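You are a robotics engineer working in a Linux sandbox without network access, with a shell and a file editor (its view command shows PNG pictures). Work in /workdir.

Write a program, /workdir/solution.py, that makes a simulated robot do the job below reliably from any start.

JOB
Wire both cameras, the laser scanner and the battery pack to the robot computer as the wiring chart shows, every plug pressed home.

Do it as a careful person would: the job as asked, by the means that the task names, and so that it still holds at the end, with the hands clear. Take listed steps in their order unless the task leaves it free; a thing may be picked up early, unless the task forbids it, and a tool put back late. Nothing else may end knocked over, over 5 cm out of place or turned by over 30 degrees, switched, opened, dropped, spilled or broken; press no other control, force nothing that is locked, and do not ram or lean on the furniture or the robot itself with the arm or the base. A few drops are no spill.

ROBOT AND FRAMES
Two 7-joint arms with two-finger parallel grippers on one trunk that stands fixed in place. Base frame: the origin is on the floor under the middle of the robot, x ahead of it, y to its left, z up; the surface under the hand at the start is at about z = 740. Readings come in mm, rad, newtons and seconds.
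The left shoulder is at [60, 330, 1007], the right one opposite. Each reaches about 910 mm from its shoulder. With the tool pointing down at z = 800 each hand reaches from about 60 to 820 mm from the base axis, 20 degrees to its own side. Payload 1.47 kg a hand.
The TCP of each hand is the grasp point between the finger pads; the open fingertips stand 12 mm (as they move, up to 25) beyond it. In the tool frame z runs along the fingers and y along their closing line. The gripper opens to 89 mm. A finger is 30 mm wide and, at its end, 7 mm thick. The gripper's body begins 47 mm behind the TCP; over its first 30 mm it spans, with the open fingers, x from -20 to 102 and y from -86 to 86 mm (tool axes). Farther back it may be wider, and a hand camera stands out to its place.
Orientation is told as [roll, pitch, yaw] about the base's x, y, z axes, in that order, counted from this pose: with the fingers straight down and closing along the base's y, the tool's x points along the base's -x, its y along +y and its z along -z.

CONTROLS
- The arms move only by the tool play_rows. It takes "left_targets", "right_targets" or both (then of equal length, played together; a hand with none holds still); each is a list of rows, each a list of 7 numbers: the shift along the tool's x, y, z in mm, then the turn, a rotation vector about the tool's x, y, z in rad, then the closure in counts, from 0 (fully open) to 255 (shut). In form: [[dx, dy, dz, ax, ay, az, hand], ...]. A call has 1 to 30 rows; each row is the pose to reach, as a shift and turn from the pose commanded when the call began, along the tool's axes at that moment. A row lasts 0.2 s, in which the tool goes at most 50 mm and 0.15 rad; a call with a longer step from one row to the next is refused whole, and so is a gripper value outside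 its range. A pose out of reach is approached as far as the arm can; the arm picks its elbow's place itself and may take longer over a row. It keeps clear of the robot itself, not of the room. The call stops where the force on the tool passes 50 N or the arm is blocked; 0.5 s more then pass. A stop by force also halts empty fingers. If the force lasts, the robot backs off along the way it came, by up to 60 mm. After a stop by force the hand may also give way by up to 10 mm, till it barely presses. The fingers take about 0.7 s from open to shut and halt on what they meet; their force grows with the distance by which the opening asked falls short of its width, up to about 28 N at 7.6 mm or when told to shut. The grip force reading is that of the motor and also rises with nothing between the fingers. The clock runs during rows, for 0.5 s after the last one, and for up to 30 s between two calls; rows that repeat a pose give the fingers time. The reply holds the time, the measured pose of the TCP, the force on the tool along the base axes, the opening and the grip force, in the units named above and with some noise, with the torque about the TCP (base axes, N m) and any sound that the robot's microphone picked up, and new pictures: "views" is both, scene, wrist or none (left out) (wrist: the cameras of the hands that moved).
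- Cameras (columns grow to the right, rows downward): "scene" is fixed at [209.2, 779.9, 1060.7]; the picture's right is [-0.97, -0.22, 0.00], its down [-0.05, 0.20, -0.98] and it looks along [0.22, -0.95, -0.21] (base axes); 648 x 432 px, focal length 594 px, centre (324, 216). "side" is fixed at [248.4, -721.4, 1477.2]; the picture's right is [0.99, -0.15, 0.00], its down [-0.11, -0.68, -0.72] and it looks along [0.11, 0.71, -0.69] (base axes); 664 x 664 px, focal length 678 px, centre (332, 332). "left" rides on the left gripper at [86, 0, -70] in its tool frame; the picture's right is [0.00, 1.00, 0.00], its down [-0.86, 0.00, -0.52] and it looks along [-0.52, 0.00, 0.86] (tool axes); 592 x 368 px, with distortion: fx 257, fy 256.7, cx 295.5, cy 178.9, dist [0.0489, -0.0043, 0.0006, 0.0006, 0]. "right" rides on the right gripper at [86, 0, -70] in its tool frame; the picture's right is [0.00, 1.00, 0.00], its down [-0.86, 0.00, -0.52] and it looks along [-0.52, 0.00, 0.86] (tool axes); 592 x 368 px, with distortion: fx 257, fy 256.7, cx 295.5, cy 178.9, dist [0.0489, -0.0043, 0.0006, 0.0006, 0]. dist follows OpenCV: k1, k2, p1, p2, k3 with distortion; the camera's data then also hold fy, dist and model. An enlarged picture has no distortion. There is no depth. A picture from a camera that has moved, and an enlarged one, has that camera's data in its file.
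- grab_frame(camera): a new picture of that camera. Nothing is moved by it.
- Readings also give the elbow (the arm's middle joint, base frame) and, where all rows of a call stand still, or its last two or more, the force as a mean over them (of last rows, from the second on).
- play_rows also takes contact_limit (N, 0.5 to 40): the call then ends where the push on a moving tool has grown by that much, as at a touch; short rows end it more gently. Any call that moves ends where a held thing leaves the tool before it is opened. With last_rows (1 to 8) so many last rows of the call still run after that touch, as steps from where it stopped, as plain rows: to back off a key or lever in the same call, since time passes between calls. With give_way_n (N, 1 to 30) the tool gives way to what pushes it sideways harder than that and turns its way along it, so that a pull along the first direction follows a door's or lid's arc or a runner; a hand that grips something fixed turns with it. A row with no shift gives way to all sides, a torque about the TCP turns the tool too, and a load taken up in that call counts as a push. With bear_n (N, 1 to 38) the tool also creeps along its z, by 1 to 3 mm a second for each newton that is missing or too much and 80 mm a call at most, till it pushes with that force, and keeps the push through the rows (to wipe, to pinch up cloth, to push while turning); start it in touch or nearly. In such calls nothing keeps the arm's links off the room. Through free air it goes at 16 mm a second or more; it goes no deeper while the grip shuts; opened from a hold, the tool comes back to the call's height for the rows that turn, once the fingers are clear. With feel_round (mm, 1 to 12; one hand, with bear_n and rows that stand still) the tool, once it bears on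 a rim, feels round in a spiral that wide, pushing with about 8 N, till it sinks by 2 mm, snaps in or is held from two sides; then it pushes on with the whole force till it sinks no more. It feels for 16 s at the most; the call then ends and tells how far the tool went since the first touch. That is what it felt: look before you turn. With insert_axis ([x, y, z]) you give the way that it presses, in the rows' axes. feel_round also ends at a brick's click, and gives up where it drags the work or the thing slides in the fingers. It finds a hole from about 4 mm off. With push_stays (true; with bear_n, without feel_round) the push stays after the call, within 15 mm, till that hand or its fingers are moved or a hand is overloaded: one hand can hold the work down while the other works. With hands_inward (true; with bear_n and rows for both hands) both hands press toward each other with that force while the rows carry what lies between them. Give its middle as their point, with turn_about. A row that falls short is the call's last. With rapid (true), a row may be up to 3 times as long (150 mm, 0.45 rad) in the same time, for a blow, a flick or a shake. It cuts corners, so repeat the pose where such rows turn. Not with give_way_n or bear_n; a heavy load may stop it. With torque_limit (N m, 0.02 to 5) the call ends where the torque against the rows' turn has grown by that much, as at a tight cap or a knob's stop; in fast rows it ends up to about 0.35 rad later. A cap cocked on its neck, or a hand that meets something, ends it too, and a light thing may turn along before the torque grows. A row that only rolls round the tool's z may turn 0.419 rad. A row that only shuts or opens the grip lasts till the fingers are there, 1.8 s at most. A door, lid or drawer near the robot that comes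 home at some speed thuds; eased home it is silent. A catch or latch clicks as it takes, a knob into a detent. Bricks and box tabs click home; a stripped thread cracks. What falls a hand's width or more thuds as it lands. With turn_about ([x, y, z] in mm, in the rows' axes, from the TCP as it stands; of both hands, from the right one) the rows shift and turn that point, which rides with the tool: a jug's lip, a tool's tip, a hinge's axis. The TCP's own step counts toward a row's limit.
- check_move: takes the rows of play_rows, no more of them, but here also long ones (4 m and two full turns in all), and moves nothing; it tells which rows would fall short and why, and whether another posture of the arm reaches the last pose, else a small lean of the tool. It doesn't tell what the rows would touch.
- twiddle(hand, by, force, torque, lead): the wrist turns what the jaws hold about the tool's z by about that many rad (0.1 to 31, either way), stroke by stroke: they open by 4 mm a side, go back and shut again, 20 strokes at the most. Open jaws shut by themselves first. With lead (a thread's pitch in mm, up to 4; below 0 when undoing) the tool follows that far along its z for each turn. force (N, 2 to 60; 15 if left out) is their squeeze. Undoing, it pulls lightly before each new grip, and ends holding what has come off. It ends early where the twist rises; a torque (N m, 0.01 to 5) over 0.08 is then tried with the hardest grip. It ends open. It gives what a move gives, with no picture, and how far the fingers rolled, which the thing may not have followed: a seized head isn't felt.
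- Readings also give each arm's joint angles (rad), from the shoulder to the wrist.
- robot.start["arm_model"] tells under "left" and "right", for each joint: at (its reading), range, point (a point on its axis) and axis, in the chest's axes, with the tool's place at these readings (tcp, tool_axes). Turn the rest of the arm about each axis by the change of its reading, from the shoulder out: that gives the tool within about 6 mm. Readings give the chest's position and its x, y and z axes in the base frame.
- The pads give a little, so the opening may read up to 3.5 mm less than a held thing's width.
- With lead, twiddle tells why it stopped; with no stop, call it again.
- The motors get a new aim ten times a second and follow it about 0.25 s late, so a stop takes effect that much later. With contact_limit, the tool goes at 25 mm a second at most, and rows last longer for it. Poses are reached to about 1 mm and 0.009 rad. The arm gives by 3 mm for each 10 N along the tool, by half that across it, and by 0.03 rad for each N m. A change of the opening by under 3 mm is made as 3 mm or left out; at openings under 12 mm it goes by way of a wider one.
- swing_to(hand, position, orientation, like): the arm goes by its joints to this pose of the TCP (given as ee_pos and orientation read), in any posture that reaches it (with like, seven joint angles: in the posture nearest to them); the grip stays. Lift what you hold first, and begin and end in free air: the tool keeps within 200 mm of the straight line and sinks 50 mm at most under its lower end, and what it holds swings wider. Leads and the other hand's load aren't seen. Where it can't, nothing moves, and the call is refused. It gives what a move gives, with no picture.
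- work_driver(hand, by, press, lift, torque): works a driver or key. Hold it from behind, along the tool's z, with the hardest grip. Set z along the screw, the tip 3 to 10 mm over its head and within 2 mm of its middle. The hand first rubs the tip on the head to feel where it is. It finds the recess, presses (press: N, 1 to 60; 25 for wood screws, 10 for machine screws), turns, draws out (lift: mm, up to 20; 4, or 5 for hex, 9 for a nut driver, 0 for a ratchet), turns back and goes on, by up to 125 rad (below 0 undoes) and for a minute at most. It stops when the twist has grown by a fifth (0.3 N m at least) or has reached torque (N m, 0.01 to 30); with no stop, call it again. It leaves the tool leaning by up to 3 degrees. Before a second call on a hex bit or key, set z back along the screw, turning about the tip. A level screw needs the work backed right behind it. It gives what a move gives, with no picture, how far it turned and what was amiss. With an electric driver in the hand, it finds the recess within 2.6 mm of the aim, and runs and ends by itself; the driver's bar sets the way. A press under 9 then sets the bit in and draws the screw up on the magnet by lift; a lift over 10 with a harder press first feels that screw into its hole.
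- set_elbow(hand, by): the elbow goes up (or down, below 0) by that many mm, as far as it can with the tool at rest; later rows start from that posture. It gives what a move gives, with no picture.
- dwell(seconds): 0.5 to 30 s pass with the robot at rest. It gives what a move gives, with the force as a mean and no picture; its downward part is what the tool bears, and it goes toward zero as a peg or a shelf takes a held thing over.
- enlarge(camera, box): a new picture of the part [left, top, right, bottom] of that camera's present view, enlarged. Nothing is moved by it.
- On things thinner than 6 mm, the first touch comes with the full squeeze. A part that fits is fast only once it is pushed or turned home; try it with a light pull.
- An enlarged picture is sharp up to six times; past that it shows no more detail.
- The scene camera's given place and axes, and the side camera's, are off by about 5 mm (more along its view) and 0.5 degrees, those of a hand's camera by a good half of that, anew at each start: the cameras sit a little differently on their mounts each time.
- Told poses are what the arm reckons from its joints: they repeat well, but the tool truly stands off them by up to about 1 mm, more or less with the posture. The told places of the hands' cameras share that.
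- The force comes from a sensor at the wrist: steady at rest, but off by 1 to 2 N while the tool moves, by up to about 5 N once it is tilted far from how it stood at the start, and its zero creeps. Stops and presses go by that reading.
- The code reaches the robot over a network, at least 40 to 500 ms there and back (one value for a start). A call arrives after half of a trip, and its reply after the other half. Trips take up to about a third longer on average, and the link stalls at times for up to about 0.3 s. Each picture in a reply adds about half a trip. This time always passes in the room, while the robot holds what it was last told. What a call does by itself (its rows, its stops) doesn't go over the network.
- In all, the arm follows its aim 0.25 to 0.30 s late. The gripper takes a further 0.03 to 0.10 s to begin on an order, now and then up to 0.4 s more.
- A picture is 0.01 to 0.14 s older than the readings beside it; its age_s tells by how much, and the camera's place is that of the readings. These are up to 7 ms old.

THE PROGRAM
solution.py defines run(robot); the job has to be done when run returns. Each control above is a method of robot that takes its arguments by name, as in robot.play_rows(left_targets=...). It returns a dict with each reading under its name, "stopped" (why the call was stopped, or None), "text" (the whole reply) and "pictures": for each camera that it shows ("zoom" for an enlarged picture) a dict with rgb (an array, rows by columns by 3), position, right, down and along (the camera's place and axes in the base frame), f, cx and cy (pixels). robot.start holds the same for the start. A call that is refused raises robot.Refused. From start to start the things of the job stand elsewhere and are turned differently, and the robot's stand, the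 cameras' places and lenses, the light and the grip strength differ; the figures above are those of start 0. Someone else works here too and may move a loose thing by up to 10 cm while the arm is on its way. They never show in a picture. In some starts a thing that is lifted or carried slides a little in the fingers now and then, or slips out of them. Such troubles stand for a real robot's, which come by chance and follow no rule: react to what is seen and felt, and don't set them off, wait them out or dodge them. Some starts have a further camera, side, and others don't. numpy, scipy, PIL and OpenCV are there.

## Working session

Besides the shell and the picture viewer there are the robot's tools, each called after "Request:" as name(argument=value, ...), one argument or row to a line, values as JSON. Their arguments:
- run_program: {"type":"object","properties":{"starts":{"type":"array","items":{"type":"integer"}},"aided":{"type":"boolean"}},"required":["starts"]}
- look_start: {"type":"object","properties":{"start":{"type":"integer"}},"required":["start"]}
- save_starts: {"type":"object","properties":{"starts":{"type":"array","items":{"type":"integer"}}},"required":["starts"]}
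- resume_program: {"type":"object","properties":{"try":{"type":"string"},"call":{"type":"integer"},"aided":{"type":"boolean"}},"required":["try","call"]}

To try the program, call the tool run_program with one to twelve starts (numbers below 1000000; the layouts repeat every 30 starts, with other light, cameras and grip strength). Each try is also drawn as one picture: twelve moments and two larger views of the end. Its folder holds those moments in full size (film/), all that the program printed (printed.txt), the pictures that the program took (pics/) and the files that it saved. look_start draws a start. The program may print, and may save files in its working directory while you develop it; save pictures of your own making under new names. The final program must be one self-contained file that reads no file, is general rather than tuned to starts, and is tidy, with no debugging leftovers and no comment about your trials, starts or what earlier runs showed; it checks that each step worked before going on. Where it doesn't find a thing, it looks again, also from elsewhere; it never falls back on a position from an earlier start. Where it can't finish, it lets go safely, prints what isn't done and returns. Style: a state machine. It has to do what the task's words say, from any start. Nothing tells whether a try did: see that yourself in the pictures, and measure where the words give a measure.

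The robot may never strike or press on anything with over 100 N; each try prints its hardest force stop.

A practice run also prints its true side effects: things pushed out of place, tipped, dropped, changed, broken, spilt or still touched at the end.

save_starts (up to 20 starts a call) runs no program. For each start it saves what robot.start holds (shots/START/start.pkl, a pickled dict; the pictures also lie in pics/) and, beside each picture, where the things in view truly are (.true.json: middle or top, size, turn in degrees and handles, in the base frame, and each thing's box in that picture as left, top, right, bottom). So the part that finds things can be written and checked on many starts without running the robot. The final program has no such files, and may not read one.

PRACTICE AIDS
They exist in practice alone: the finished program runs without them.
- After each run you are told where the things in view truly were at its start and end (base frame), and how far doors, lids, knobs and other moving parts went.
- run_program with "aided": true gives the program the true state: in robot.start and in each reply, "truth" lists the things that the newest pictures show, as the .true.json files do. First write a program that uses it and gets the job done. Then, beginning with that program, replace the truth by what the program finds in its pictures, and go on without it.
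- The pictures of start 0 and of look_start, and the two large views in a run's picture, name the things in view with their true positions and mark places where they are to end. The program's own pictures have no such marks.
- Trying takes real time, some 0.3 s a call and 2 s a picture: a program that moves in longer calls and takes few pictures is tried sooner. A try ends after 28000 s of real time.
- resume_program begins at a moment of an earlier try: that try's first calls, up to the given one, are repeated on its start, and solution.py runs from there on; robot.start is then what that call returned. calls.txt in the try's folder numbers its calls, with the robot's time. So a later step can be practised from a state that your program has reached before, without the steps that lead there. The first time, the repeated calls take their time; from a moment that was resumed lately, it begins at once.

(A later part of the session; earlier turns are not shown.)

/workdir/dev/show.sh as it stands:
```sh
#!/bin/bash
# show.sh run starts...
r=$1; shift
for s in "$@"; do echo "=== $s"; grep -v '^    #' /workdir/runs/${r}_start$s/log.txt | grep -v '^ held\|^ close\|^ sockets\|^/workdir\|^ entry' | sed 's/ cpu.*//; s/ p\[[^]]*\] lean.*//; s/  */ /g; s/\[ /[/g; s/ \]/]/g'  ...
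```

Request:
run_program(
  starts=[90,91,92,93,94,95,96,97,98,99],
)

```text
start 90: the program ran to its end; ended at 484 s after 408 calls; force stops 0; side effects: none; picture: runs/031_start90/film.png
truly, at the start (base frame, mm): green lead middle [336.0, 16.0, 743.0]; green plug middle [338.0, 184.0, 746.0], turned -1.0 degrees; green plug middle [334.0, -151.0, 746.0], turned -1.0 degrees; red lead middle [385.0, -99.0, 743.0]; red plug middle [379.0, 46.0, 746.0], turned 2.0 degrees; red plug middle [389.0, -245.0, 746.0], turned 2.0 degrees; orange lead middle [314.0, -126.0, 743.0]; orange plug middle [317.0, 59.0, 745.0], turned -8.0 degrees; orange plug middle [342.0, -308.0, 745.0], turned 12.0 degrees; purple lead middle [259.0, -62.0, 743.0]; purple plug middle [260.0, 143.0, 745.0], turned 0.0 degrees; purple plug middle [259.0, -267.0, 745.0], turned 0.0 degrees; drive unit middle [288.0, -382.0, 771.0], turned -90.0 degrees; battery middle [395.0, -380.0, 751.0], turned -86.0 degrees; drive unit middle [288.0, -468.0, 771.0], turned -90.0 degrees
truly, at the end (base frame, mm): green lead middle [484.0, 31.0, 879.0]; green plug middle [461.0, 100.0, 791.0], turned 91.0 degrees; green plug middle [475.0, -46.0, 801.0], turned -91.0 degrees; red lead middle [473.0, -129.0, 879.0]; red plug middle [474.0, -82.0, 802.0], turned 89.0 degrees; red plug middle [465.0, -156.0, 796.0], turned -157.0 degrees; orange lead middle [494.0, 81.0, 891.0]; orange plug middle [489.0, 177.0, 803.0], turned 90.0 degrees; orange plug middle [475.0, -10.0, 803.0], turned -89.0 degrees; purple lead middle [484.0, -112.0, 889.0]; purple plug middle [474.0, 26.0, 803.0], turned 91.0 degrees; purple plug middle [489.0, -233.0, 803.0], turned -91.0 degrees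; drive unit middle [288.0, -382.0, 771.0], turned -90.0 degrees; battery middle [395.0, -380.0, 751.0], turned -86.0 degrees; drive unit middle [288.0, -468.0, 771.0], turned -90.0 degrees; motor board middle [395.0, -460.0, 751.0], turned -93.0 degrees
All eight plugs are home.

start 91: the program ran to its end; ended at 768 s after 491 calls; force stops 0; side effects: none; picture: runs/031_start91/film.png
truly, at the start (base frame, mm): green lead middle [345.0, 72.0, 743.0]; green plug middle [341.0, 240.0, 746.0], turned 1.0 degrees; green plug middle [349.0, -95.0, 746.0], turned 1.0 degrees; red lead middle [395.0, 95.0, 743.0]; red plug middle [390.0, 241.0, 746.0], turned 1.0 degrees; red plug middle [397.0, -50.0, 746.0], turned 1.0 degrees; orange lead middle [284.0, 107.0, 743.0]; orange plug middle [295.0, 292.0, 745.0], turned -4.0 degrees; orange plug middle [272.0, -78.0, 745.0], turned -4.0 degrees; purple lead middle [236.0, 133.0, 743.0]; purple plug middle [236.0, 338.0, 745.0], turned 0.0 degrees; purple plug middle [236.0, -73.0, 745.0], turned 0.0 degrees; battery middle [395.0, -230.0, 751.0], turned -86.0 degrees; drive unit middle [287.0, -232.0, 771.0], turned -90.0 degrees; top deck middle [505.0, -270.0, 748.0], turned -88.0 degrees; motor board middle [395.0, -310.0, 751.0], turned -93.0 degrees
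truly, at the end (base frame, mm): green lead middle [485.0, 179.0, 879.0]; green plug middle [461.0, 250.0, 791.0], turned 90.0 degrees; green plug middle [475.0, 104.0, 801.0], turned -90.0 degrees; red lead middle [467.0, 29.0, 878.0]; red plug middle [465.0, -6.0, 796.0], turned 71.0 degrees; red plug middle [475.0, 68.0, 802.0], turned -88.0 degrees; orange lead middle [490.0, 246.0, 888.0]; orange plug middle [489.0, 327.0, 803.0], turned 91.0 degrees; orange plug middle [475.0, 140.0, 803.0], turned -91.0 degrees; purple lead middle [489.0, 37.0, 886.0]; purple plug middle [475.0, 176.0, 803.0], turned 91.0 degrees; purple plug middle [489.0, -83.0, 803.0], turned -90.0 degrees; drive unit middle [287.0, -232.0, 771.0], turned -90.0 degrees; battery middle [395.0, -230.0, 751.0], turned -86.0 degrees; drive unit middle [287.0, -318.0, 771.0], turned -90.0 degrees; motor board middle [395.0, -310.0, 751.0], turned -93.0 degrees
All eight plugs are home.

start 92: the program ran to its end; ended at 456 s after 370 calls; force stops 0; side effects: none; picture: runs/031_start92/film.png
truly, at the start (base frame, mm): green lead middle [326.0, 33.0, 743.0]; green plug middle [304.0, 199.0, 746.0], turned 7.0 degrees; green plug middle [347.0, -133.0, 746.0], turned 7.0 degrees; red lead middle [377.0, -79.0, 743.0]; red plug middle [347.0, 64.0, 746.0], turned 12.0 degrees; red plug middle [407.0, -221.0, 746.0], turned 12.0 degrees; orange lead middle [311.0, -84.0, 743.0]; orange plug middle [268.0, 97.0, 745.0], turned 13.0 degrees; orange plug middle [353.0, -264.0, 745.0], turned 13.0 degrees; purple lead middle [242.0, 49.0, 743.0]; purple plug middle [260.0, 254.0, 745.0], turned -5.0 degrees; purple plug middle [223.0, -155.0, 745.0], turned -5.0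 degrees; battery middle [395.0, -330.0, 751.0], turned -86.0 degrees; wiring chart middle [733.0, -44.0, 873.0], turned -92.0 degrees; drive unit middle [287.0, -332.0, 771.0], turned -90.0 degrees; top deck middle [505.0, -370.0, 748.0], turned -88.0 degrees
truly, at the end (base frame, mm): green lead middle [491.0, 95.0, 869.0]; green plug middle [461.0, 150.0, 791.0], turned 89.0 degrees; green plug middle [475.0, 4.0, 801.0], turned -91.0 degrees; red lead middle [482.0, -59.0, 876.0]; red plug middle [475.0, -32.0, 802.0], turned 150.0 degrees; red plug middle [465.0, -106.0, 796.0], turned -121.0 degrees; orange lead middle [508.0, 118.0, 870.0]; orange plug middle [489.0, 227.0, 802.0], turned 89.0 degrees; orange plug middle [475.0, 40.0, 803.0], turned -89.0 degrees; purple lead middle [488.0, -64.0, 885.0]; purple plug middle [475.0, 76.0, 802.0], turned 88.0 degrees; purple plug middle [489.0, -183.0, 803.0], turned -88.0 degrees; drive unit middle [287.0, -332.0, 771.0], turned -90.0 degrees; battery middle [395.0, -330.0, 751.0], turned -86.0 degrees; drive unit middle [287.0, -418.0, 771.0], turned -90.0 degrees; motor board middle [395.0, -410.0, 751.0], turned -93.0 degrees
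All eight plugs are home.

start 93: the program ran to its end; ended at 667 s after 419 calls; force stops 0; side effects: none; picture: runs/031_start93/film.png
truly, at the start (base frame, mm): green lead middle [367.0, -39.0, 743.0]; green plug middle [366.0, 128.0, 746.0], turned -1.0 degrees; green plug middle [380.0, -206.0, 746.0], turned 6.0 degrees; red lead middle [375.0, -134.0, 743.0]; red plug middle [376.0, 12.0, 746.0], turned 0.0 degrees; red plug middle [378.0, -280.0, 746.0], turned 4.0 degrees; orange lead middle [279.0, -166.0, 743.0]; orange plug middle [275.0, 18.0, 745.0], turned -9.0 degrees; orange plug middle [302.0, -349.0, 745.0], turned 0.0 degrees; purple lead middle [293.0, -69.0, 743.0]; purple plug middle [293.0, 136.0, 745.0], turned -1.0 degrees; purple plug middle [268.0, -269.0, 745.0], turned -20.0 degrees; drive unit middle [288.0, -432.0, 771.0], turned -90.0 degrees; battery middle [395.0, -430.0, 751.0], turned -86.0 degrees; wiring chart middle [703.0, -84.0, 873.0], turned -89.0 degrees; drive unit middle [288.0, -518.0, 771.0], turned -90.0 degrees
truly, at the end (base frame, mm): green lead middle [482.0, -31.0, 878.0]; green plug middle [461.0, 50.0, 791.0], turned 89.0 degrees; green plug middle [475.0, -96.0, 801.0], turned -90.0 degrees; red lead middle [488.0, -179.0, 875.0]; red plug middle [475.0, -132.0, 802.0], turned 94.0 degrees; red plug middle [465.0, -206.0, 796.0], turned -120.0 degrees; orange lead middle [497.0, 31.0, 888.0]; orange plug middle [488.0, 127.0, 803.0], turned 89.0 degrees; orange plug middle [475.0, -60.0, 803.0], turned -90.0 degrees; purple lead middle [488.0, -170.0, 878.0]; purple plug middle [475.0, -24.0, 803.0], turned 90.0 degrees; purple plug middle [489.0, -283.0, 803.0],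 turned -90.0 degrees; drive unit middle [288.0, -432.0, 771.0], turned -90.0 degrees; battery middle [395.0, -430.0, 751.0], turned -86.0 degrees; drive unit middle [288.0, -518.0, 771.0], turned -90.0 degrees; motor board middle [395.0, -510.0, 751.0], turned -93.0 degrees
All eight plugs are home.

start 94: the program ran to its end; ended at 1363 s after 950 calls; force stops 0; side effects: none; picture: runs/031_start94/film.png
truly, at the start (base frame, mm): green lead middle [512.0, 75.0, 743.0]; green plug middle [490.0, 241.0, 746.0], turned 8.0 degrees; green plug middle [533.0, -91.0, 746.0], turned 8.0 degrees; red lead middle [550.0, 123.0, 743.0]; red plug middle [548.0, 269.0, 746.0], turned 0.0 degrees; red plug middle [550.0, -23.0, 746.0], turned 0.0 degrees; orange lead middle [431.0, 81.0, 743.0]; orange plug middle [425.0, 266.0, 745.0], turned 2.0 degrees; orange plug middle [436.0, -105.0, 745.0], turned 2.0 degrees; purple lead middle [383.0, 16.0, 743.0]; purple plug middle [378.0, 222.0, 745.0], turned 1.0 degrees; purple plug middle [388.0, -189.0, 745.0], turned 1.0 degrees; drive unit middle [438.0, -282.0, 771.0], turned -90.0 degrees; battery middle [545.0, -280.0, 751.0], turned -86.0 degrees; drive unit middle [438.0, -368.0, 771.0], turned -90.0 degrees; motor board middle [545.0, -360.0, 751.0], turned -93.0 degrees
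truly, at the end (base frame, mm): green lead middle [646.0, 133.0, 872.0]; green plug middle [611.0, 200.0, 791.0], turned 91.0 degrees; green plug middle [625.0, 54.0, 801.0], turned -91.0 degrees; red lead middle [614.0, -20.0, 878.0]; red plug middle [615.0, -56.0, 796.0], turned 151.0 degrees; red plug middle [625.0, 18.0, 802.0], turned -90.0 degrees; orange lead middle [564.0, 15.0, 795.0]; orange plug middle [529.0, 2.0, 752.0], turned 18.0 degrees; orange plug middle [625.0, 90.0, 803.0], turned 93.0 degrees; purple lead middle [622.0, 5.0, 839.0]; purple plug middle [625.0, 126.0, 803.0], turned 88.0 degrees; purple plug middle [639.0, -133.0, 803.0], turned -91.0 degrees; wiring chart middle [894.0, 14.0, 873.0], turned -85.0 degrees; battery middle [545.0, -280.0, 751.0], turned -86.0 degrees; drive unit middle [438.0, -282.0, 771.0], turned -90.0 degrees
take: the green plug is not in the hand
probe: the orange plug does not go into LEFT
probe: the orange plug does not go into LEFT
take: the fingers met something over the orange plug
OUT OF BUDGET

start 95: the program ran to its end; ended at 1231 s after 950 calls; force stops 0; side effects: none; picture: runs/031_start95/film.png
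truly, at the start (base frame, mm): green lead middle [476.0, 90.0, 743.0]; green plug middle [471.0, 258.0, 746.0], turned 2.0 degrees; green plug middle [481.0, -77.0, 746.0], turned 2.0 degrees; red lead middle [511.0, 140.0, 743.0]; red plug middle [518.0, 285.0, 746.0], turned 1.0 degrees; red plug middle [507.0, -4.0, 746.0], turned 6.0 degrees; orange lead middle [500.0, -16.0, 743.0]; orange plug middle [492.0, 168.0, 746.0], turned 4.0 degrees; orange plug middle [513.0, -200.0, 745.0], turned 3.0 degrees; purple lead middle [388.0, 40.0, 743.0]; purple plug middle [385.0, 245.0, 745.0], turned 1.0 degrees; purple plug middle [391.0, -165.0, 745.0], turned 1.0 degrees; drive unit middle [438.0, -282.0, 771.0], turned -90.0 degrees; battery middle [545.0, -280.0, 751.0], turned -86.0 degrees; drive unit middle [438.0, -368.0, 771.0], turned -90.0 degrees; motor board middle [545.0, -360.0, 751.0], turned -93.0 degrees
truly, at the end (base frame, mm): green lead middle [633.0, 115.0, 875.0]; green plug middle [611.0, 201.0, 791.0], turned 91.0 degrees; green plug middle [625.0, 55.0, 801.0], turned -90.0 degrees; red lead middle [603.0, -34.0, 804.0]; red plug middle [626.0, 18.0, 803.0], turned -2.0 degrees; red plug middle [567.0, -83.0, 749.0], turned 60.0 degrees; orange lead middle [612.0, 178.0, 819.0]; orange plug middle [639.0, 277.0, 803.0], turned 90.0 degrees; orange plug middle [625.0, 90.0, 803.0], turned -89.0 degrees; purple lead middle [638.0, 1.0, 890.0]; purple plug middle [625.0, 126.0, 803.0], turned 92.0 degrees; purple plug middle [639.0, -133.0, 803.0], turned -91.0 degrees; battery middle [545.0, -280.0, 751.0], turned -86.0 degrees; drive unit middle [438.0, -282.0, 771.0], turned -90.0 degrees; top deck middle [655.0, -320.0, 748.0],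 turned -88.0 degrees; motor board middle [545.0, -360.0, 751.0], turned -93.0 degrees
fetch: the fingers did not shut on the red lead
OUT OF BUDGET

start 96: the program ran to its end; ended at 574 s after 483 calls; force stops 0; side effects: none; picture: runs/031_start96/film.png
truly, at the start (base frame, mm): green lead middle [394.0, 6.0, 743.0]; green plug middle [356.0, 168.0, 746.0], turned 14.0 degrees; green plug middle [399.0, -157.0, 746.0], turned -10.0 degrees; red lead middle [402.0, 121.0, 745.0]; red plug middle [430.0, 257.0, 746.0], turned 4.0 degrees; red plug middle [313.0, 13.0, 747.0], turned -51.0 degrees; orange lead middle [339.0, 52.0, 743.0]; orange plug middle [338.0, 237.0, 745.0], turned 0.0 degrees; orange plug middle [340.0, -134.0, 745.0], turned 0.0 degrees; purple lead middle [302.0, -8.0, 743.0]; purple plug middle [299.0, 198.0, 745.0], turned 1.0 degrees; purple plug middle [309.0, -213.0, 745.0], turned 1.0 degrees; battery middle [445.0, -280.0, 751.0], turned -86.0 degrees; drive unit middle [337.0, -282.0, 771.0], turned -90.0 degrees; top deck middle [555.0, -320.0, 748.0], turned -88.0 degrees; motor board middle [445.0, -360.0, 751.0], turned -93.0 degrees
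truly, at the end (base frame, mm): green lead middle [536.0, 129.0, 878.0]; green plug middle [511.0, 200.0, 791.0], turned 91.0 degrees; green plug middle [525.0, 54.0, 801.0], turned -90.0 degrees; red lead middle [515.0, -28.0, 879.0]; red plug middle [525.0, 18.0, 802.0], turned 89.0 degrees; red plug middle [514.0, -56.0, 796.0], turned 178.0 degrees; orange lead middle [540.0, 196.0, 887.0]; orange plug middle [539.0, 277.0, 803.0], turned 89.0 degrees; orange plug middle [525.0, 90.0, 803.0], turned -89.0 degrees; purple lead middle [539.0, 1.0, 890.0]; purple plug middle [525.0, 126.0, 803.0], turned 92.0 degrees; purple plug middle [539.0, -133.0, 803.0], turned -88.0 degrees; drive unit middle [337.0, -282.0, 771.0], turned -90.0 degrees; battery middle [445.0, -280.0, 751.0], turned -86.0 degrees; drive unit middle [337.0, -368.0, 771.0], turned -90.0 degrees; motor board middle [445.0, -360.0, 751.0], turned -93.0 degrees
All eight plugs are home.

start 97: the program ran to its end; ended at 559 s after 423 calls; force stops 0; side effects: none; picture: runs/031_start97/film.png
truly, at the start (base frame, mm): green lead middle [505.0, -46.0, 743.0]; green plug middle [481.0, 120.0, 746.0], turned 8.0 degrees; green plug middle [528.0, -212.0, 746.0], turned 8.0 degrees; red lead middle [536.0, 103.0, 743.0]; red plug middle [525.0, 248.0, 746.0], turned 4.0 degrees; red plug middle [547.0, -43.0, 746.0], turned 4.0 degrees; orange lead middle [442.0, -62.0, 743.0]; orange plug middle [427.0, 123.0, 745.0], turned 4.0 degrees; orange plug middle [455.0, -247.0, 745.0], turned 4.0 degrees; purple lead middle [385.0, -18.0, 743.0]; purple plug middle [395.0, 187.0, 745.0], turned -3.0 degrees; purple plug middle [375.0, -223.0, 745.0], turned -3.0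 degrees; drive unit middle [438.0, -332.0, 771.0], turned -90.0 degrees; battery middle [545.0, -330.0, 751.0], turned -86.0 degrees; drive unit middle [438.0, -418.0, 771.0], turned -90.0 degrees; motor board middle [545.0, -410.0, 751.0], turned -93.0 degrees
truly, at the end (base frame, mm): green lead middle [635.0, 80.0, 878.0]; green plug middle [611.0, 150.0, 791.0], turned 91.0 degrees; green plug middle [625.0, 4.0, 801.0], turned -91.0 degrees; red lead middle [628.0, -80.0, 876.0]; red plug middle [615.0, -106.0, 796.0], turned 94.0 degrees; red plug middle [625.0, -32.0, 802.0], turned -90.0 degrees; orange lead middle [640.0, 144.0, 889.0]; orange plug middle [639.0, 227.0, 802.0], turned 92.0 degrees; orange plug middle [625.0, 40.0, 803.0], turned -91.0 degrees; purple lead middle [646.0, -49.0, 887.0]; purple plug middle [625.0, 76.0, 803.0], turned 89.0 degrees; purple plug middle [639.0, -183.0, 803.0], turned -89.0 degrees; drive unit middle [438.0, -332.0, 771.0], turned -90.0 degrees; battery middle [545.0, -330.0, 751.0], turned -86.0 degrees; drive unit middle [438.0, -418.0, 771.0], turned -90.0 degrees; motor board middle [545.0, -410.0, 751.0], turned -93.0 degrees
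All eight plugs are home.

start 98: the program ran to its end; ended at 542 s after 416 calls; force stops 0; side effects: none; picture: runs/031_start98/film.png
truly, at the start (base frame, mm): green lead middle [389.0, 187.0, 743.0]; green plug middle [404.0, 354.0, 746.0], turned -5.0 degrees; green plug middle [373.0, 20.0, 746.0], turned -5.0 degrees; red lead middle [428.0, 65.0, 743.0]; red plug middle [422.0, 211.0, 746.0], turned 2.0 degrees; red plug middle [432.0, -80.0, 746.0], turned 2.0 degrees; orange lead middle [329.0, 148.0, 743.0]; orange plug middle [334.0, 333.0, 745.0], turned -2.0 degrees; orange plug middle [323.0, -38.0, 745.0], turned -2.0 degrees; purple lead middle [276.0, 59.0, 743.0]; purple plug middle [269.0, 265.0, 745.0], turned 2.0 degrees; purple plug middle [282.0, -146.0, 745.0], turned 2.0 degrees; drive unit middle [338.0, -232.0, 771.0], turned -90.0 degrees; battery middle [445.0, -230.0, 751.0], turned -86.0 degrees; drive unit middle [338.0, -318.0, 771.0], turned -90.0 degrees; motor board middle [445.0, -310.0, 751.0], turned -93.0 degrees
truly, at the end (base frame, mm): green lead middle [550.0, 179.0, 869.0]; green plug middle [511.0, 250.0, 791.0], turned 91.0 degrees; green plug middle [525.0, 104.0, 801.0], turned -90.0 degrees; red lead middle [532.0, 40.0, 877.0]; red plug middle [525.0, 68.0, 803.0], turned 150.0 degrees; red plug middle [515.0, -6.0, 796.0], turned -92.0 degrees; orange lead middle [530.0, 205.0, 852.0]; orange plug middle [525.0, 140.0, 803.0], turned 91.0 degrees; orange plug middle [539.0, 327.0, 803.0], turned -90.0 degrees; purple lead middle [531.0, 41.0, 883.0]; purple plug middle [526.0, 176.0, 803.0], turned 89.0 degrees; purple plug middle [539.0, -83.0, 803.0], turned -91.0 degrees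; drive unit middle [338.0, -232.0, 771.0], turned -90.0 degrees; battery middle [445.0, -230.0, 751.0], turned -86.0 degrees; drive unit middle [338.0, -318.0, 771.0], turned -90.0 degrees; motor board middle [445.0, -310.0, 751.0], turned -93.0 degrees
All eight plugs are home.

start 99: the program ran to its end; ended at 737 s after 491 calls; force stops 0; side effects: none; picture: runs/031_start99/film.png
truly, at the start (base frame, mm): green lead middle [349.0, 56.0, 743.0]; green plug middle [346.0, 224.0, 746.0], turned -2.0 degrees; green plug middle [354.0, -111.0, 746.0], turned 0.0 degrees; red lead middle [394.0, 79.0, 743.0]; red plug middle [389.0, 225.0, 746.0], turned 1.0 degrees; red plug middle [397.0, -67.0, 746.0], turned 2.0 degrees; orange lead middle [298.0, -3.0, 743.0]; orange plug middle [300.0, 183.0, 745.0], turned 0.0 degrees; orange plug middle [294.0, -188.0, 745.0], turned 2.0 degrees; purple lead middle [286.0, -57.0, 744.0]; purple plug middle [255.0, 144.0, 745.0], turned 0.0 degrees; purple plug middle [326.0, -257.0, 745.0], turned 7.0 degrees; battery middle [395.0, -330.0, 751.0], turned -86.0 degrees; drive unit middle [288.0, -332.0, 771.0], turned -90.0 degrees; top deck middle [505.0, -370.0, 748.0], turned -88.0 degrees; motor board middle [395.0, -410.0, 751.0], turned -93.0 degrees
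truly, at the end (base frame, mm): green lead middle [491.0, 103.0, 862.0]; green plug middle [461.0, 151.0, 791.0], turned 91.0 degrees; green plug middle [475.0, 4.0, 801.0], turned -91.0 degrees; red lead middle [456.0, -64.0, 876.0]; red plug middle [465.0, -106.0, 796.0], turned 155.0 degrees; red plug middle [475.0, -32.0, 802.0], turned -89.0 degrees; orange lead middle [516.0, 115.0, 871.0]; orange plug middle [489.0, 227.0, 803.0], turned 91.0 degrees; orange plug middle [475.0, 40.0, 803.0], turned -88.0 degrees; purple lead middle [468.0, -53.0, 830.0]; purple plug middle [475.0, 76.0, 803.0], turned 92.0 degrees; purple plug middle [489.0, -183.0, 803.0], turned -88.0 degrees; drive unit middle [288.0, -332.0, 771.0], turned -90.0 degrees; battery middle [395.0, -330.0, 751.0], turned -86.0 degrees; motor board middle [395.0, -410.0, 751.0], turned -93.0 degrees; top deck middle [505.0, -370.0, 748.0], turned -88.0 degrees
take: the right hand ended 25 mm short (stopped in row 5 (right hand):
take: the orange plug is not in the hand
All eight plugs are home.
```

```bash
cd /workdir && dev/show.sh 031 94 | cut -c1-150
```

```text
=== 94
UPPER ['red', 'green', 'orange', 'purple'] of 4
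 plug red p[-75.3 -95.3 745.9] d[1 -100 0] roll2 [0.81, 0.78] d001
 plug red p[-77.7 196.3 745.5] d[-1 100 0] roll-2 [0.61, 0.74] d003
#35 TASK red 12 V right y-95 plan7.1 grasp0.7 (-1, 80)
 press 1 SNAP at [-0.1 0. 2.6] 1.3@3 2.3@5 2.8@7 3.6@8 4.4@11 4.9@13 5.7@10 9.4@15 9.4@19 end [0.9 -0.3] [2.7 1.2]
 plug red p[-67.2 144.8 751.1] d[-42 82 -39] roll-0 [0.83, 0.9] d008
#78 TASK red BATT right y145 plan4.0 grasp0.9 (-1, 72)
 press 1 MISS at [0.2 -0.2 2.6] -2.4@10 -2.4@12 end [0.2 -0.1] [1.7 1.6]
 press 2 SNAP at [1.3 -0. 2.8] -0.1@6 0.8@7 1.3@10 2.0@12 2.7@15 6.6@11 6.7@15 6.8@19 end [2. 0.1] [0.6 0.5]
UPPER ['green', 'orange', 'purple'] of 3
 plug green p[-135.7 167. 745.8] d[-14 99 2] roll-0 [0.64, 0.75] d013
 plug green p[-91.9 -161.5 746.1] d[13 -99 0] roll0 [0.83, 0.76] d015
#122 TASK green NET left y-162 plan4.5 grasp1.1 (1, 35)
 press 1 MISS at [0.1 0.3 2.8] -0.8@6 -0.9@10 -0.8@13 end [-0.6 0.1] [2.1 -0.8]
 press 2 MISS at [1.4 0.3 3.] -0.5@7 -0.5@8 -0.5@13 end [1.2 0.4] [1.9 -0.9]
 press 3 MISS at [-1.4 0.1 2.5] -0.8@6 -0.7@9 -0.8@12 end [-1.8 0.2] [0.5 -1.1]
 press 4 MISS at [0.2 2.1 2.6] -0.7@6 -0.7@10 -0.7@13 end [-0.6 1.8] [1.6 -0.1]
 press 5 MISS at [-0.2 -0.4 2.6] -0.9@6 -0.8@9 -0.8@13 end [-0.7 -0.2] [2. -1.]
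 press 6 MISS at [-0.2 0.6 2.4] -0.4@7 -0.4@8 -0.4@13 end [-0.3 0.4] [1.8 -0.9]
 press 7 MISS at [2. 0.1 2.7] -0.6@6 -0.6@8 -0.6@11 end [1.8 0.4] [1. -0.6]
 press 8 MISS at [-2.6 0. 3.] -0.6@7 -0.4@8 -0.5@11 end [-3.1 0.3] [0.9 -0.2]
 press 9 MISS at [-1.5 -1.8 2.7] -0.5@6 -0.5@9 -0.5@11 end [-1.8 -0.5] [1.3 -0.5]
 press 10 MISS at [1.3 1.8 2.9] -0.4@6 -0.5@9 -0.4@11 end [0.7 1.5] [0.3 0.5]
 press 11 MISS at [-1.5 1. 2.6] -0.5@4 -0.5@9 -0.5@11 end [-1.9 1.4] [1.6 -1.]
 press 12 MISS at [1. -0.8 3.1] -0.4@5 -0.4@9 -0.6@11 end [0.7 -0.6] [-1.2 0.]
 press 13 MISS at [-4. -0. 2.4] -0.4@5 -0.4@8 -0.5@11 end [-4.6 0.1] [1.1 -1.5]
 press 14 MISS at [3.2 0.3 2.8] -0.6@5 -0.6@10 -0.6@12 end [2.8 0.5] [0.9 -0.5]
 press 15 SNAP at [-1. -1.4 2.9] 0.5@4 1.3@5 3.9@6 6.4@4 7.3@8 7.6@11 8.1@14 8.9@16 12.8@13 12.9@17 end [-2.4 -2.8] [-0.5 0.5]
 plug green p[-116.6 170.7 748.3] d[-84 51 -17] roll4 [0.44, 0.87] d022
#237 TASK green LASER left y171 plan7.5 grasp4.2 (1, 55)
!! take: the green plug is not in the hand
 plug green p[-114.5 186.4 749.] d[-82 53 -21] roll-6 [0.84, 0.96] d025
#254 TASK green LASER left y186 plan7.6 grasp4.4 (1, 55)
 press 1 SNAP at [-0.5 -0.4 2.5] 1.3@3 2.7@5 5.4@6 8.0@4 8.7@9 9.5@12 10.1@15 14.1@10 14.1@17 end [-2.4 -0.2] [1. -0.9]
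UPPER ['orange', 'purple'] of 2
 plug orange p[-200.1 193.6 744.6] d[-3 100 2] roll-1 [0.54, 0.74] d030
 plug orange p[-188.7 -177.5 744.8] d[3 -100 0] roll1 [0.77, 0.62] d032
#295 TASK orange LEFT left y194 plan11.3 grasp4.0 (-1, 62)
 plug purple p[-247.6 149.5 744.7] d[-3 100 1] roll1 [0.33, 0.61] d034
 plug purple p[-237.1 -261.4 744.7] d[3 -100 1] roll-0 [0.78, 0.58] d036
#299 TASK purple RIGHT right y-261 plan7.3 grasp0.1 (-1, 72)
 press 1 SNAP at [-0.1 -0.1 2.8] 1.1@3 1.7@6 2.1@9 3.5@10 4.1@13 8.6@10 8.6@13 8.7@18 end [0.1 0.2] [1.3 1.5]
 plug purple p[-210.5 31.9 749.5] d[-75 65 -11] roll90 [0.97, 0.97] d041
#342 TASK purple NONE
 plug purple p[-211. 32.1 748.5] d[-75 65 -11] roll90 [0.7, 0.81] d043
#355 TASK purple NONE
#355 TASK purple None right y32 plan2.6 grasp0.1 ()
#355 DONE search
#363 DONE fetch
#366 DONE lay_down
 plug purple p[-221.1 -232.2 744.7] d[-80 -61 0] roll-0 [0.97, 0.95] d045
#376 TASK purple CAM A right y-232 plan5.8 grasp0.1 (-1, 72)
 press 1 SNAP at [-0. 0.6 2.4] 0.8@3 1.6@5 1.8@6 3.4@8 3.6@10 4.3@12 4.9@15 8.4@12 8.4@14 8.4@18 end [0.3 0.2] [0.8 0.5]
 plug orange p[-188.9 -177.5 745.] d[5 -100 0] roll0 [0.9, 0.85] d050
 plug orange p[-200.3 193.6 744.8] d[-3 100 1] roll-1 [0.89, 0.92] d052
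#422 TASK orange LEFT left y194 plan11.2 grasp4.0 (-1, 62)
 REFUSED left [1.11, -0.2, -0.97, 2.62, -0.77, 0.43, -0.17] [1.24, 0.16, -1.02, 2.79, 0.15, -0.47, -0.29]
 press 1 MISS at [-0. -0.1 2.8] -2.8@9 -2.7@11 end [0.1 0.1] [0.6 0.1]
 press 2 MISS at [0.5 0.1 2.8] -2.8@9 -2.8@12 end [0.5 0.3] [-0.7 0.4]
 press 3 MISS at [-0.9 0.4 2.6] -2.6@10 -2.6@12 end [-1.1 0.5] [-0.2 0.6]
 press 4 MISS at [0.1 1.7 2.6] -2.6@9 -2.8@11 end [0.1 1.6] [-0.6 0.7]
 press 5 MISS at [0.1 -0.7 2.9] -2.8@10 -2.5@13 end [0.1 -0.7] [0.5 1.4]
 press 6 MISS at [0.5 -0.4 3.1] -3.0@10 end [0.4 -0.4] [3.5 -0.]
 press 7 MISS at [2.6 0.4 2.8] -2.9@10 end [2.6 0.3] [3.1 1.6]
 press 8 MISS at [-2.4 -0.1 2.8] -2.8@10 -3.0@14 end [-2.6 -0.1] [0.7 0.6]
 press 9 MISS at [-1.3 -1.1 2.9] -2.9@8 -2.7@12 end [-1.4 -1.1] [1. 0.8]
 press 10 MISS at [1. 1.6 2.9] -2.9@10 end [1. 1.6] [3.6 0.7]
 press 11 MISS at [-1.3 0.8 2.7] -2.6@9 -2.8@14 end [-1.3 1.] [1.4 -0.]
 press 12 MISS at [1.1 -0.9 3.] -3.0@11 end [1.2 -1.] [4.3 0.5]
 press 13 MISS at [-4.2 -0.2 2.9] -2.9@8 -2.9@13 end [-4.2 -0.1] [0.3 1.1]
 press 14 MISS at [3.3 0.6 2.8] -2.8@11 end [3.3 0.6] [3.4 1.6]
 press 15 MISS at [0. -1.8 2.7] -2.7@10 -2.8@11 end [-0.2 -1.8] [0. 0.2]
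 press 16 MISS at [-0.2 2. 2.7] -2.8@8 -2.4@12 end [-0.3 2.1] [0.4 0.4]
!! probe: the orange plug does not go into LEFT
#515 DONE lay_down
 plug orange p[-191.6 -192.7 745.] d[-100 8 0] roll-3 [0.52, 0.88] d060
 plug orange p[-201. -36.6 745.4] d[-89 -46 -2] roll1 [0.12, 0.19] d062
#527 TASK orange CAM B right y-193 plan4.3 grasp0.1 (-1, 72)
 press 1 SNAP at [0.1 0.2 3.] 1.2@3 2.1@6 2.5@8 3.2@9 4.3@12 4.3@13 8.7@10 8.7@14 8.7@16 8.8@19 end [0.3 -0.1] [0.1 -0.6]
 plug orange p[-174. -16.2 745.3] d[-19 -98 0] roll0 [0.2, 0.03] d067
#569 TASK orange LEFT left y-16 plan10.2 grasp4.0 (-1, 62)
 REFUSED left [0.38, 0.02, 0.05, 2.57, 0.09, 0.15, 1.43] [0.77, 0.2, -0.26, 2.67, 0.65, -0.54, 0.48]
 press 1 MISS at [-0.1 -0.3 2.3] -0.9@5 -1.0@9 -0.9@13 end [-0.4 -0.3] [0.7 -0.]
 press 2 MISS at [0.8 -0.4 2.] -0.8@6 -0.7@9 -0.7@13 end [0.7 -0.1] [0.1 -0.2]
 press 3 MISS at [-1.6 0. 2.8] -0.6@6 -0.6@9 -0.8@14 end [-1.4 -0.1] [0.5 -0.4]
 press 4 MISS at [-0.2 1. 2.4] -0.8@6 -0.9@9 -0.9@13 end [0. 1.] [0.6 -0.]
 press 5 MISS at [0.3 -1.1 2.8] -0.6@6 -0.7@10 end [-0.3 -1.4] [1.4 0.1]
 press 6 MISS at [-0. 0.2 3.] -0.7@5 -0.7@10 -0.7@13 end [-0.1 0.] [0.1 0.7]
 press 7 MISS at [2.4 0.1 3.3] -0.8@5 -0.9@10 end [2. 0.4] [1.4 -0.2]
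 press 8 MISS at [-2.1 -0.1 3.4] -0.7@4 -0.7@9 -0.7@12 end [-2.4 0.3] [0.4 -0.]
 press 9 MISS at [-0.4 -1.1 2.9] -0.6@5 -0.7@9 -0.6@12 end [-0.6 -1.1] [0.5 0.5]
 press 10 MISS at [1.5 0.4 3.3] -0.7@4 -0.7@10 -0.7@12 end [1.1 1.4] [0. 0.7]
 press 11 MISS at [-0.9 0.7 2.9] -0.7@4 -0.7@10 -0.7@12 end [-1.2 0.8] [0.4 0.3]
 press 12 MISS at [1.6 -0.9 3.3] -0.6@5 -0.6@7 -1.0@12 end [1.4 -1.] [0.1 0.5]
 press 13 MISS at [-3.4 0. 3.7] -0.7@4 -0.7@7 -0.6@12 end [-3.3 -0.3] [1.1 0.1]
 press 14 MISS at [3.7 0.3 3.5] -0.6@4 -0.7@9 -0.6@12 end [3.6 0.3] [0.5 0.5]
 press 15 MISS at [0.2 -2.6 3.5] -0.7@5 -0.7@7 -0.7@12 end [0.1 -2.3] [0.2 0.2]
 press 16 MISS at [0.1 2. 3.6] -0.7@5 -0.7@7 -0.6@12 end [0.3 1.9] [0.3 0.7]
!! probe: the orange plug does not go into LEFT
#680 DONE lay_down
 plug orange p[-182.9 -12.4 749.3] d[-4 -100 -1] roll76 [0.04, 0.0] d075
#690 TASK orange LEFT left y-12 plan25.5 grasp1.7 (1, 55)
 press 1 SNAP at [0.3 -0.1 2.9] -0.6@6 1.0@7 1.4@10 3.1@12 3.7@15 7.0@12 7.2@17 end [2. -0.9] [1.1 -0.2]
 standing red None [0.01, 0.31] d080
 standing red [1.6 0.8 1.1] [0.06, 0.11] d082
 standing green None [0.04, 0.46] d084
 standing green None [0.0, 0.81] d086
 standing orange [0.4 0.1 0.7] [0.1, 0.06] d088
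 standing purple None [0.04, 0.23] d090
 standing purple [1.2 3. 4.2] [0.94, 0.21] d092
 standing red [0.5 0. -0.2] [0.2, 0.16] d094
 standing red [0.4 -0.3 0.8] [0.18, 0.23] d096
 standing green None [0.15, 0.33] d098
 standing green [0.9 0.2 0.2] [0.25, 0.22] d100
 standing orange [-0.1 -0.5 0.8] [0.34, 0.13] d102
 standing orange None [0.1, 0.0] d104
 standing purple [0.6 0.4 -0.2] [0.21, 0.5] d106
 standing purple [0.9 0.4 0.2] [0.27, 0.1] d108
INSPECT home ['12 V', 'BATT', 'CAM B', 'LASER', 'LEFT', 'NET', 'RIGHT']
 standing purple [1.3 3.8 4.9] [0.97, 0.22] d110
#771 TASK purple CAM A STANDING left y58 plan5.5 grasp0.8 (1, 55)
 press 0 push_home at [-1.9 -4.5 -8.8] end [-1.9 -4.5] [3.8 2.3]
 PUSH_HOME True
 press 0 release at [-2. -4.9 -9.7] 9.8@8 9.8@10 9.9@13 9.9@16 10.0@20 10.0@23 10.0@26 10.1@30 10.1@33 10.0@35 end [-4.9 -4.9] [0.1 -0.1]
 standing red None [0.13, 0.25] d114
 standing red [1.8 1.1 0.4] [0.12, 0.12] d116
 standing green None [0.08, 0.33] d118
 standing green [1.4 1.4 -0.5] [0.06, 0.08] d120
 standing orange [-0.3 -0.5 0.6] [0.06, 0.13] d122
 standing purple None [0.05, 0.18] d124
 standing purple [1.7 1. 0.] [0.07, 0.04] d126
 standing red [0.7 0.1 -1.2] [0.1, 0.08] d128
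 standing red [0.4 -0.2 0.4] [0.08, 0.12] d130
 standing green [0.7 0.2 -0.2] [0.22, 0.05] d132
 standing green [0.7 0.5 -0.8] [0.2, 0.14] d134
 standing orange [-0.2 -0.3 -0.] [0.27, 0.02] d136
 standing purple [0.8 0.3 -1.] [0.18, 0.53] d138
 standing purple [0.7 0.3 -0.6] [0.12, 0.11] d140
INSPECT home ['12 V', 'BATT', 'CAM A', 'LASER', 'LEFT', 'NET', 'RIGHT']
#847 TASK orange NONE
 standing orange [-0.5 -1.3 0.7] [0.07, 0.26] d142
#857 TASK orange LEFT left y204 plan4.5 grasp2.0 (1, 45)
#857 DONE search
!! take: the fingers met something over the orange plug
#871 TASK orange NONE
 noplug orange [641.7 123.3 808.9] ['d145', 'd146']
 standing orange [1.6 1.8 -1.4] [0.16, 0.76] d147
#884 TASK orange LEFT left y207 plan7.2 grasp1.6 (-1, 62)
#884 DONE search
#898 DONE hoist
#902 DONE lay_down
 noplug orange [401.7 -64.7 748.9] ['d151', 'd152']
 plug orange p[-156.1 19.8 744.5] d[-91 42 0] roll1 [0.41, 0.14] d153
 noplug orange [419.7 -78.7 745.9] ['d155', 'd156']
#915 TASK orange CAM B right y20 plan4.7 grasp0.7 (-1, 80)
 press 1 SNAP at [-0.1 0.5 2.6] 0.9@4 1.8@5 2.1@7 3.4@9 3.6@12 4.3@14 4.6@16 8.6@13 8.6@16 8.6@20 end [0.5 0.2] [0.6 0.9]
!! OUT OF BUDGET
real 1570
```

```bash
cd /workdir && grep -n "^ held\|^ entry\|^ sockets" runs/031_start94/log.txt | sed 's/  */ /g' | cut -c1-175 | head -64; ls runs/031_start94/ | sed -n 16,24p
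```

```text
9: sockets 7 origin [621.5 71.4 0.3] [ 0.4 -0.2 2.5] [0. 0. 0.]
11: sockets 7 origin [623.5 72. 0.4] [0.6 0.7 2.3] [-0.6 -0.8 -0.5]
18: sockets 4 origin [626.2 72.9 0.3] [0.2 1.4 3.3] [-0.1 0.2 0.6]
28: sockets 4 origin [625.2 72.7 -0. ] [0.2 1.7 3.6] [ 1.9 1.2 -0.6]
60: held p[-4.5 0. 22.8] lean-80.3 yaw-0.1 roll1.1 area 60 gap 11.5 [0.96] d006
69: sockets 1 origin [625.5 72.7 -0. ] 12 V[ 0.7 -0.7 0.3]
70: entry head0 away [-1. -0.] cost0.0
74: held p[-4.5 0. 22.8] lean-80.4 yaw0.2 roll0.3 area 60 gap 11.5 [0.87] d007
132: held p[-4.1 0.1 23.7] lean-72.1 yaw0.7 roll26.2 area 49 gap 15.8 [0.79] d011
138: sockets 1 origin [625.4 72.5 0.1] BATT[ 0.1 -1.1 0.2]
139: entry head300 away [-0.8 0.6] cost0.1
143: held p[-1.6 -0.1 26.1] lean-71.5 yaw0.1 roll30.8 area 15 gap 11.5 [0.53] d012
211: held p[-8.7 -0.1 28.6] lean35.6 yaw0.4 roll1.3 area 38 gap 16.9 [0.77] d018
217: sockets 0 origin [625.4 72.5 0.1]
218: entry head0 away [-1. -0.] cost0.0
222: held p[-8.9 -0. 28.3] lean34.2 yaw0.1 roll1.5 area 43 gap 17.3 [0.81] d019
283: held p[-8.8 -0. 28.5] lean34.3 yaw0.3 roll0.5 area 41 gap 17.3 [0.72] d020
344: held p[-8.9 0. 28.5] lean34.3 yaw0.4 roll-0.6 area 40 gap 16.9 [0.69] d021
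473: held p[-1.8 -0. 27.6] lean55.2 yaw0.4 roll1.1 area 48 gap 16.9 [0.97] d028
480: sockets 1 origin [625.4 72.6 0.1] LASER[-0.2 3.5 0. ]
481: entry head0 away [-1. -0.] cost0.0
485: held p[-1.8 0. 27.7] lean55.3 yaw0.5 roll0.9 area 48 gap 17.3 [0.72] d029
555: held p[-3.8 0.1 26.5] lean-71.9 yaw0.3 roll-0.0 area 30 gap 17.3 [0.94] d039
563: sockets 1 origin [625.6 72.5 -0. ] RIGHT[ 0.2 -0.3 0.1]
564: entry head0 away [-1. -0.] cost0.0
568: held p[-3.3 0.1 26.3] lean-73.6 yaw0.4 roll-0.4 area 31 gap 17.3 [0.98] d040
674: held p[-2.5 -0. 25.9] lean-71.4 yaw0.0 roll-0.5 area 40 gap 16.9 [0.94] d048
682: sockets 1 origin [625.7 72.4 -0.1] CAM A[ 0.1 -0.4 0. ]
683: entry head0 away [-1. 0.] cost0.0
687: held p[-2.4 0.1 25.8] lean-72.0 yaw0.1 roll-1.0 area 40 gap 17.3 [0.97] d049
750: held p[-2.9 -0. 26.2] lean-71.1 yaw-0.0 roll0.7 area 35 gap 16.9 [0.98] d055
759: sockets 0 origin [625.7 72.4 -0.1]
760: entry head0 away [-1. -0.] cost0.0
764: held p[-2.5 -0.1 25.7] lean-73.4 yaw0.0 roll0.9 area 40 gap 17.3 [0.97] d056
815: held p[-2.4 -0.1 25.7] lean-73.8 yaw-0.1 roll0.5 area 40 gap 16.9 [1.0] d057
860: held p[-2.4 -0.1 25.7] lean-73.9 yaw-0.1 roll0.6 area 39 gap 16.9 [0.99] d058
907: held p[-2.5 -0.1 25.8] lean-73.9 yaw-0.1 roll0.5 area 39 gap 16.9 [0.99] d059
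964: held p[-2.7 0. 26. ] lean-72.1 yaw-0.0 roll-0.1 area 37 gap 16.9 [0.96] d065
971: sockets 1 origin [625.7 72.3 -0.1] CAM B[ 0.1 -0.5 0. ]
972: entry head0 away [-1. 0.] cost0.0
976: held p[-2.6 -0. 26. ] lean-72.5 yaw0.0 roll0.2 area 36 gap 16.9 [0.97] d066
1035: held p[-2.6 0. 26.3] lean-72.0 yaw-0.1 roll0.3 area 33 gap 16.9 [0.99] d070
1044: sockets 0 origin [625.7 72.3 -0.1]
1045: entry head0 away [-1. -0.] cost0.0
1049: held p[-2.5 -0.1 26.3] lean-72.1 yaw0.2 roll0.3 area 31 gap 17.3 [0.98] d071
1108: held p[-2.5 -0.1 26.3] lean-72.1 yaw0.0 roll0.3 area 30 gap 16.9 [0.99] d072
1167: held p[-2.5 -0.1 26.3] lean-72.1 yaw0.0 roll0.2 area 30 gap 16.9 [0.99] d073
1228: held p[-2.5 -0.1 26.4] lean-72.0 yaw0.0 roll0.2 area 30 gap 16.9 [0.99] d074
1286: held p[-0.6 -0. 27.3] lean55.2 yaw0.1 roll-89.9 area 88 gap 10.1 [0.87] d078
1293: sockets 0 origin [625.7 72.3 -0.1]
1294: entry head180 away [-0. 1.] cost2.0
1298: held p[-0.8 -0.1 27.2] lean54.9 yaw0.2 roll89.7 area 91 gap 10.1 [0.75] d079
1409: held p[ 1.1 -0. 26.3] lean55.2 yaw0.4 roll0.9 area 56 gap 17.3 [0.77] d113
1577: held p[-4.2 0.7 26.2] lean-62.2 yaw0.3 roll4.3 area 49 gap 17.3 [0.45] d150
1622: held p[-4.2 0. 23.6] lean-79.5 yaw-0.1 roll0.3 area 79 gap 16.9 [0.94] d158
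1629: sockets 1 origin [625.7 72.3 -0.1] CAM B[ 0.2 -0.1 0.1]
1630: entry head0 away [-1. -0.] cost0.0
1634: held p[-4. 0. 23.7] lean-80.0 yaw0.0 roll0.4 area 78 gap 16.9 [0.95] d159
d015_far.jpg
d016_far.jpg
d017_close.jpg
d018_held.jpg
d019_held.jpg
d020_held.jpg
d021_held.jpg
d022_far.jpg
d023_far.jpg
```

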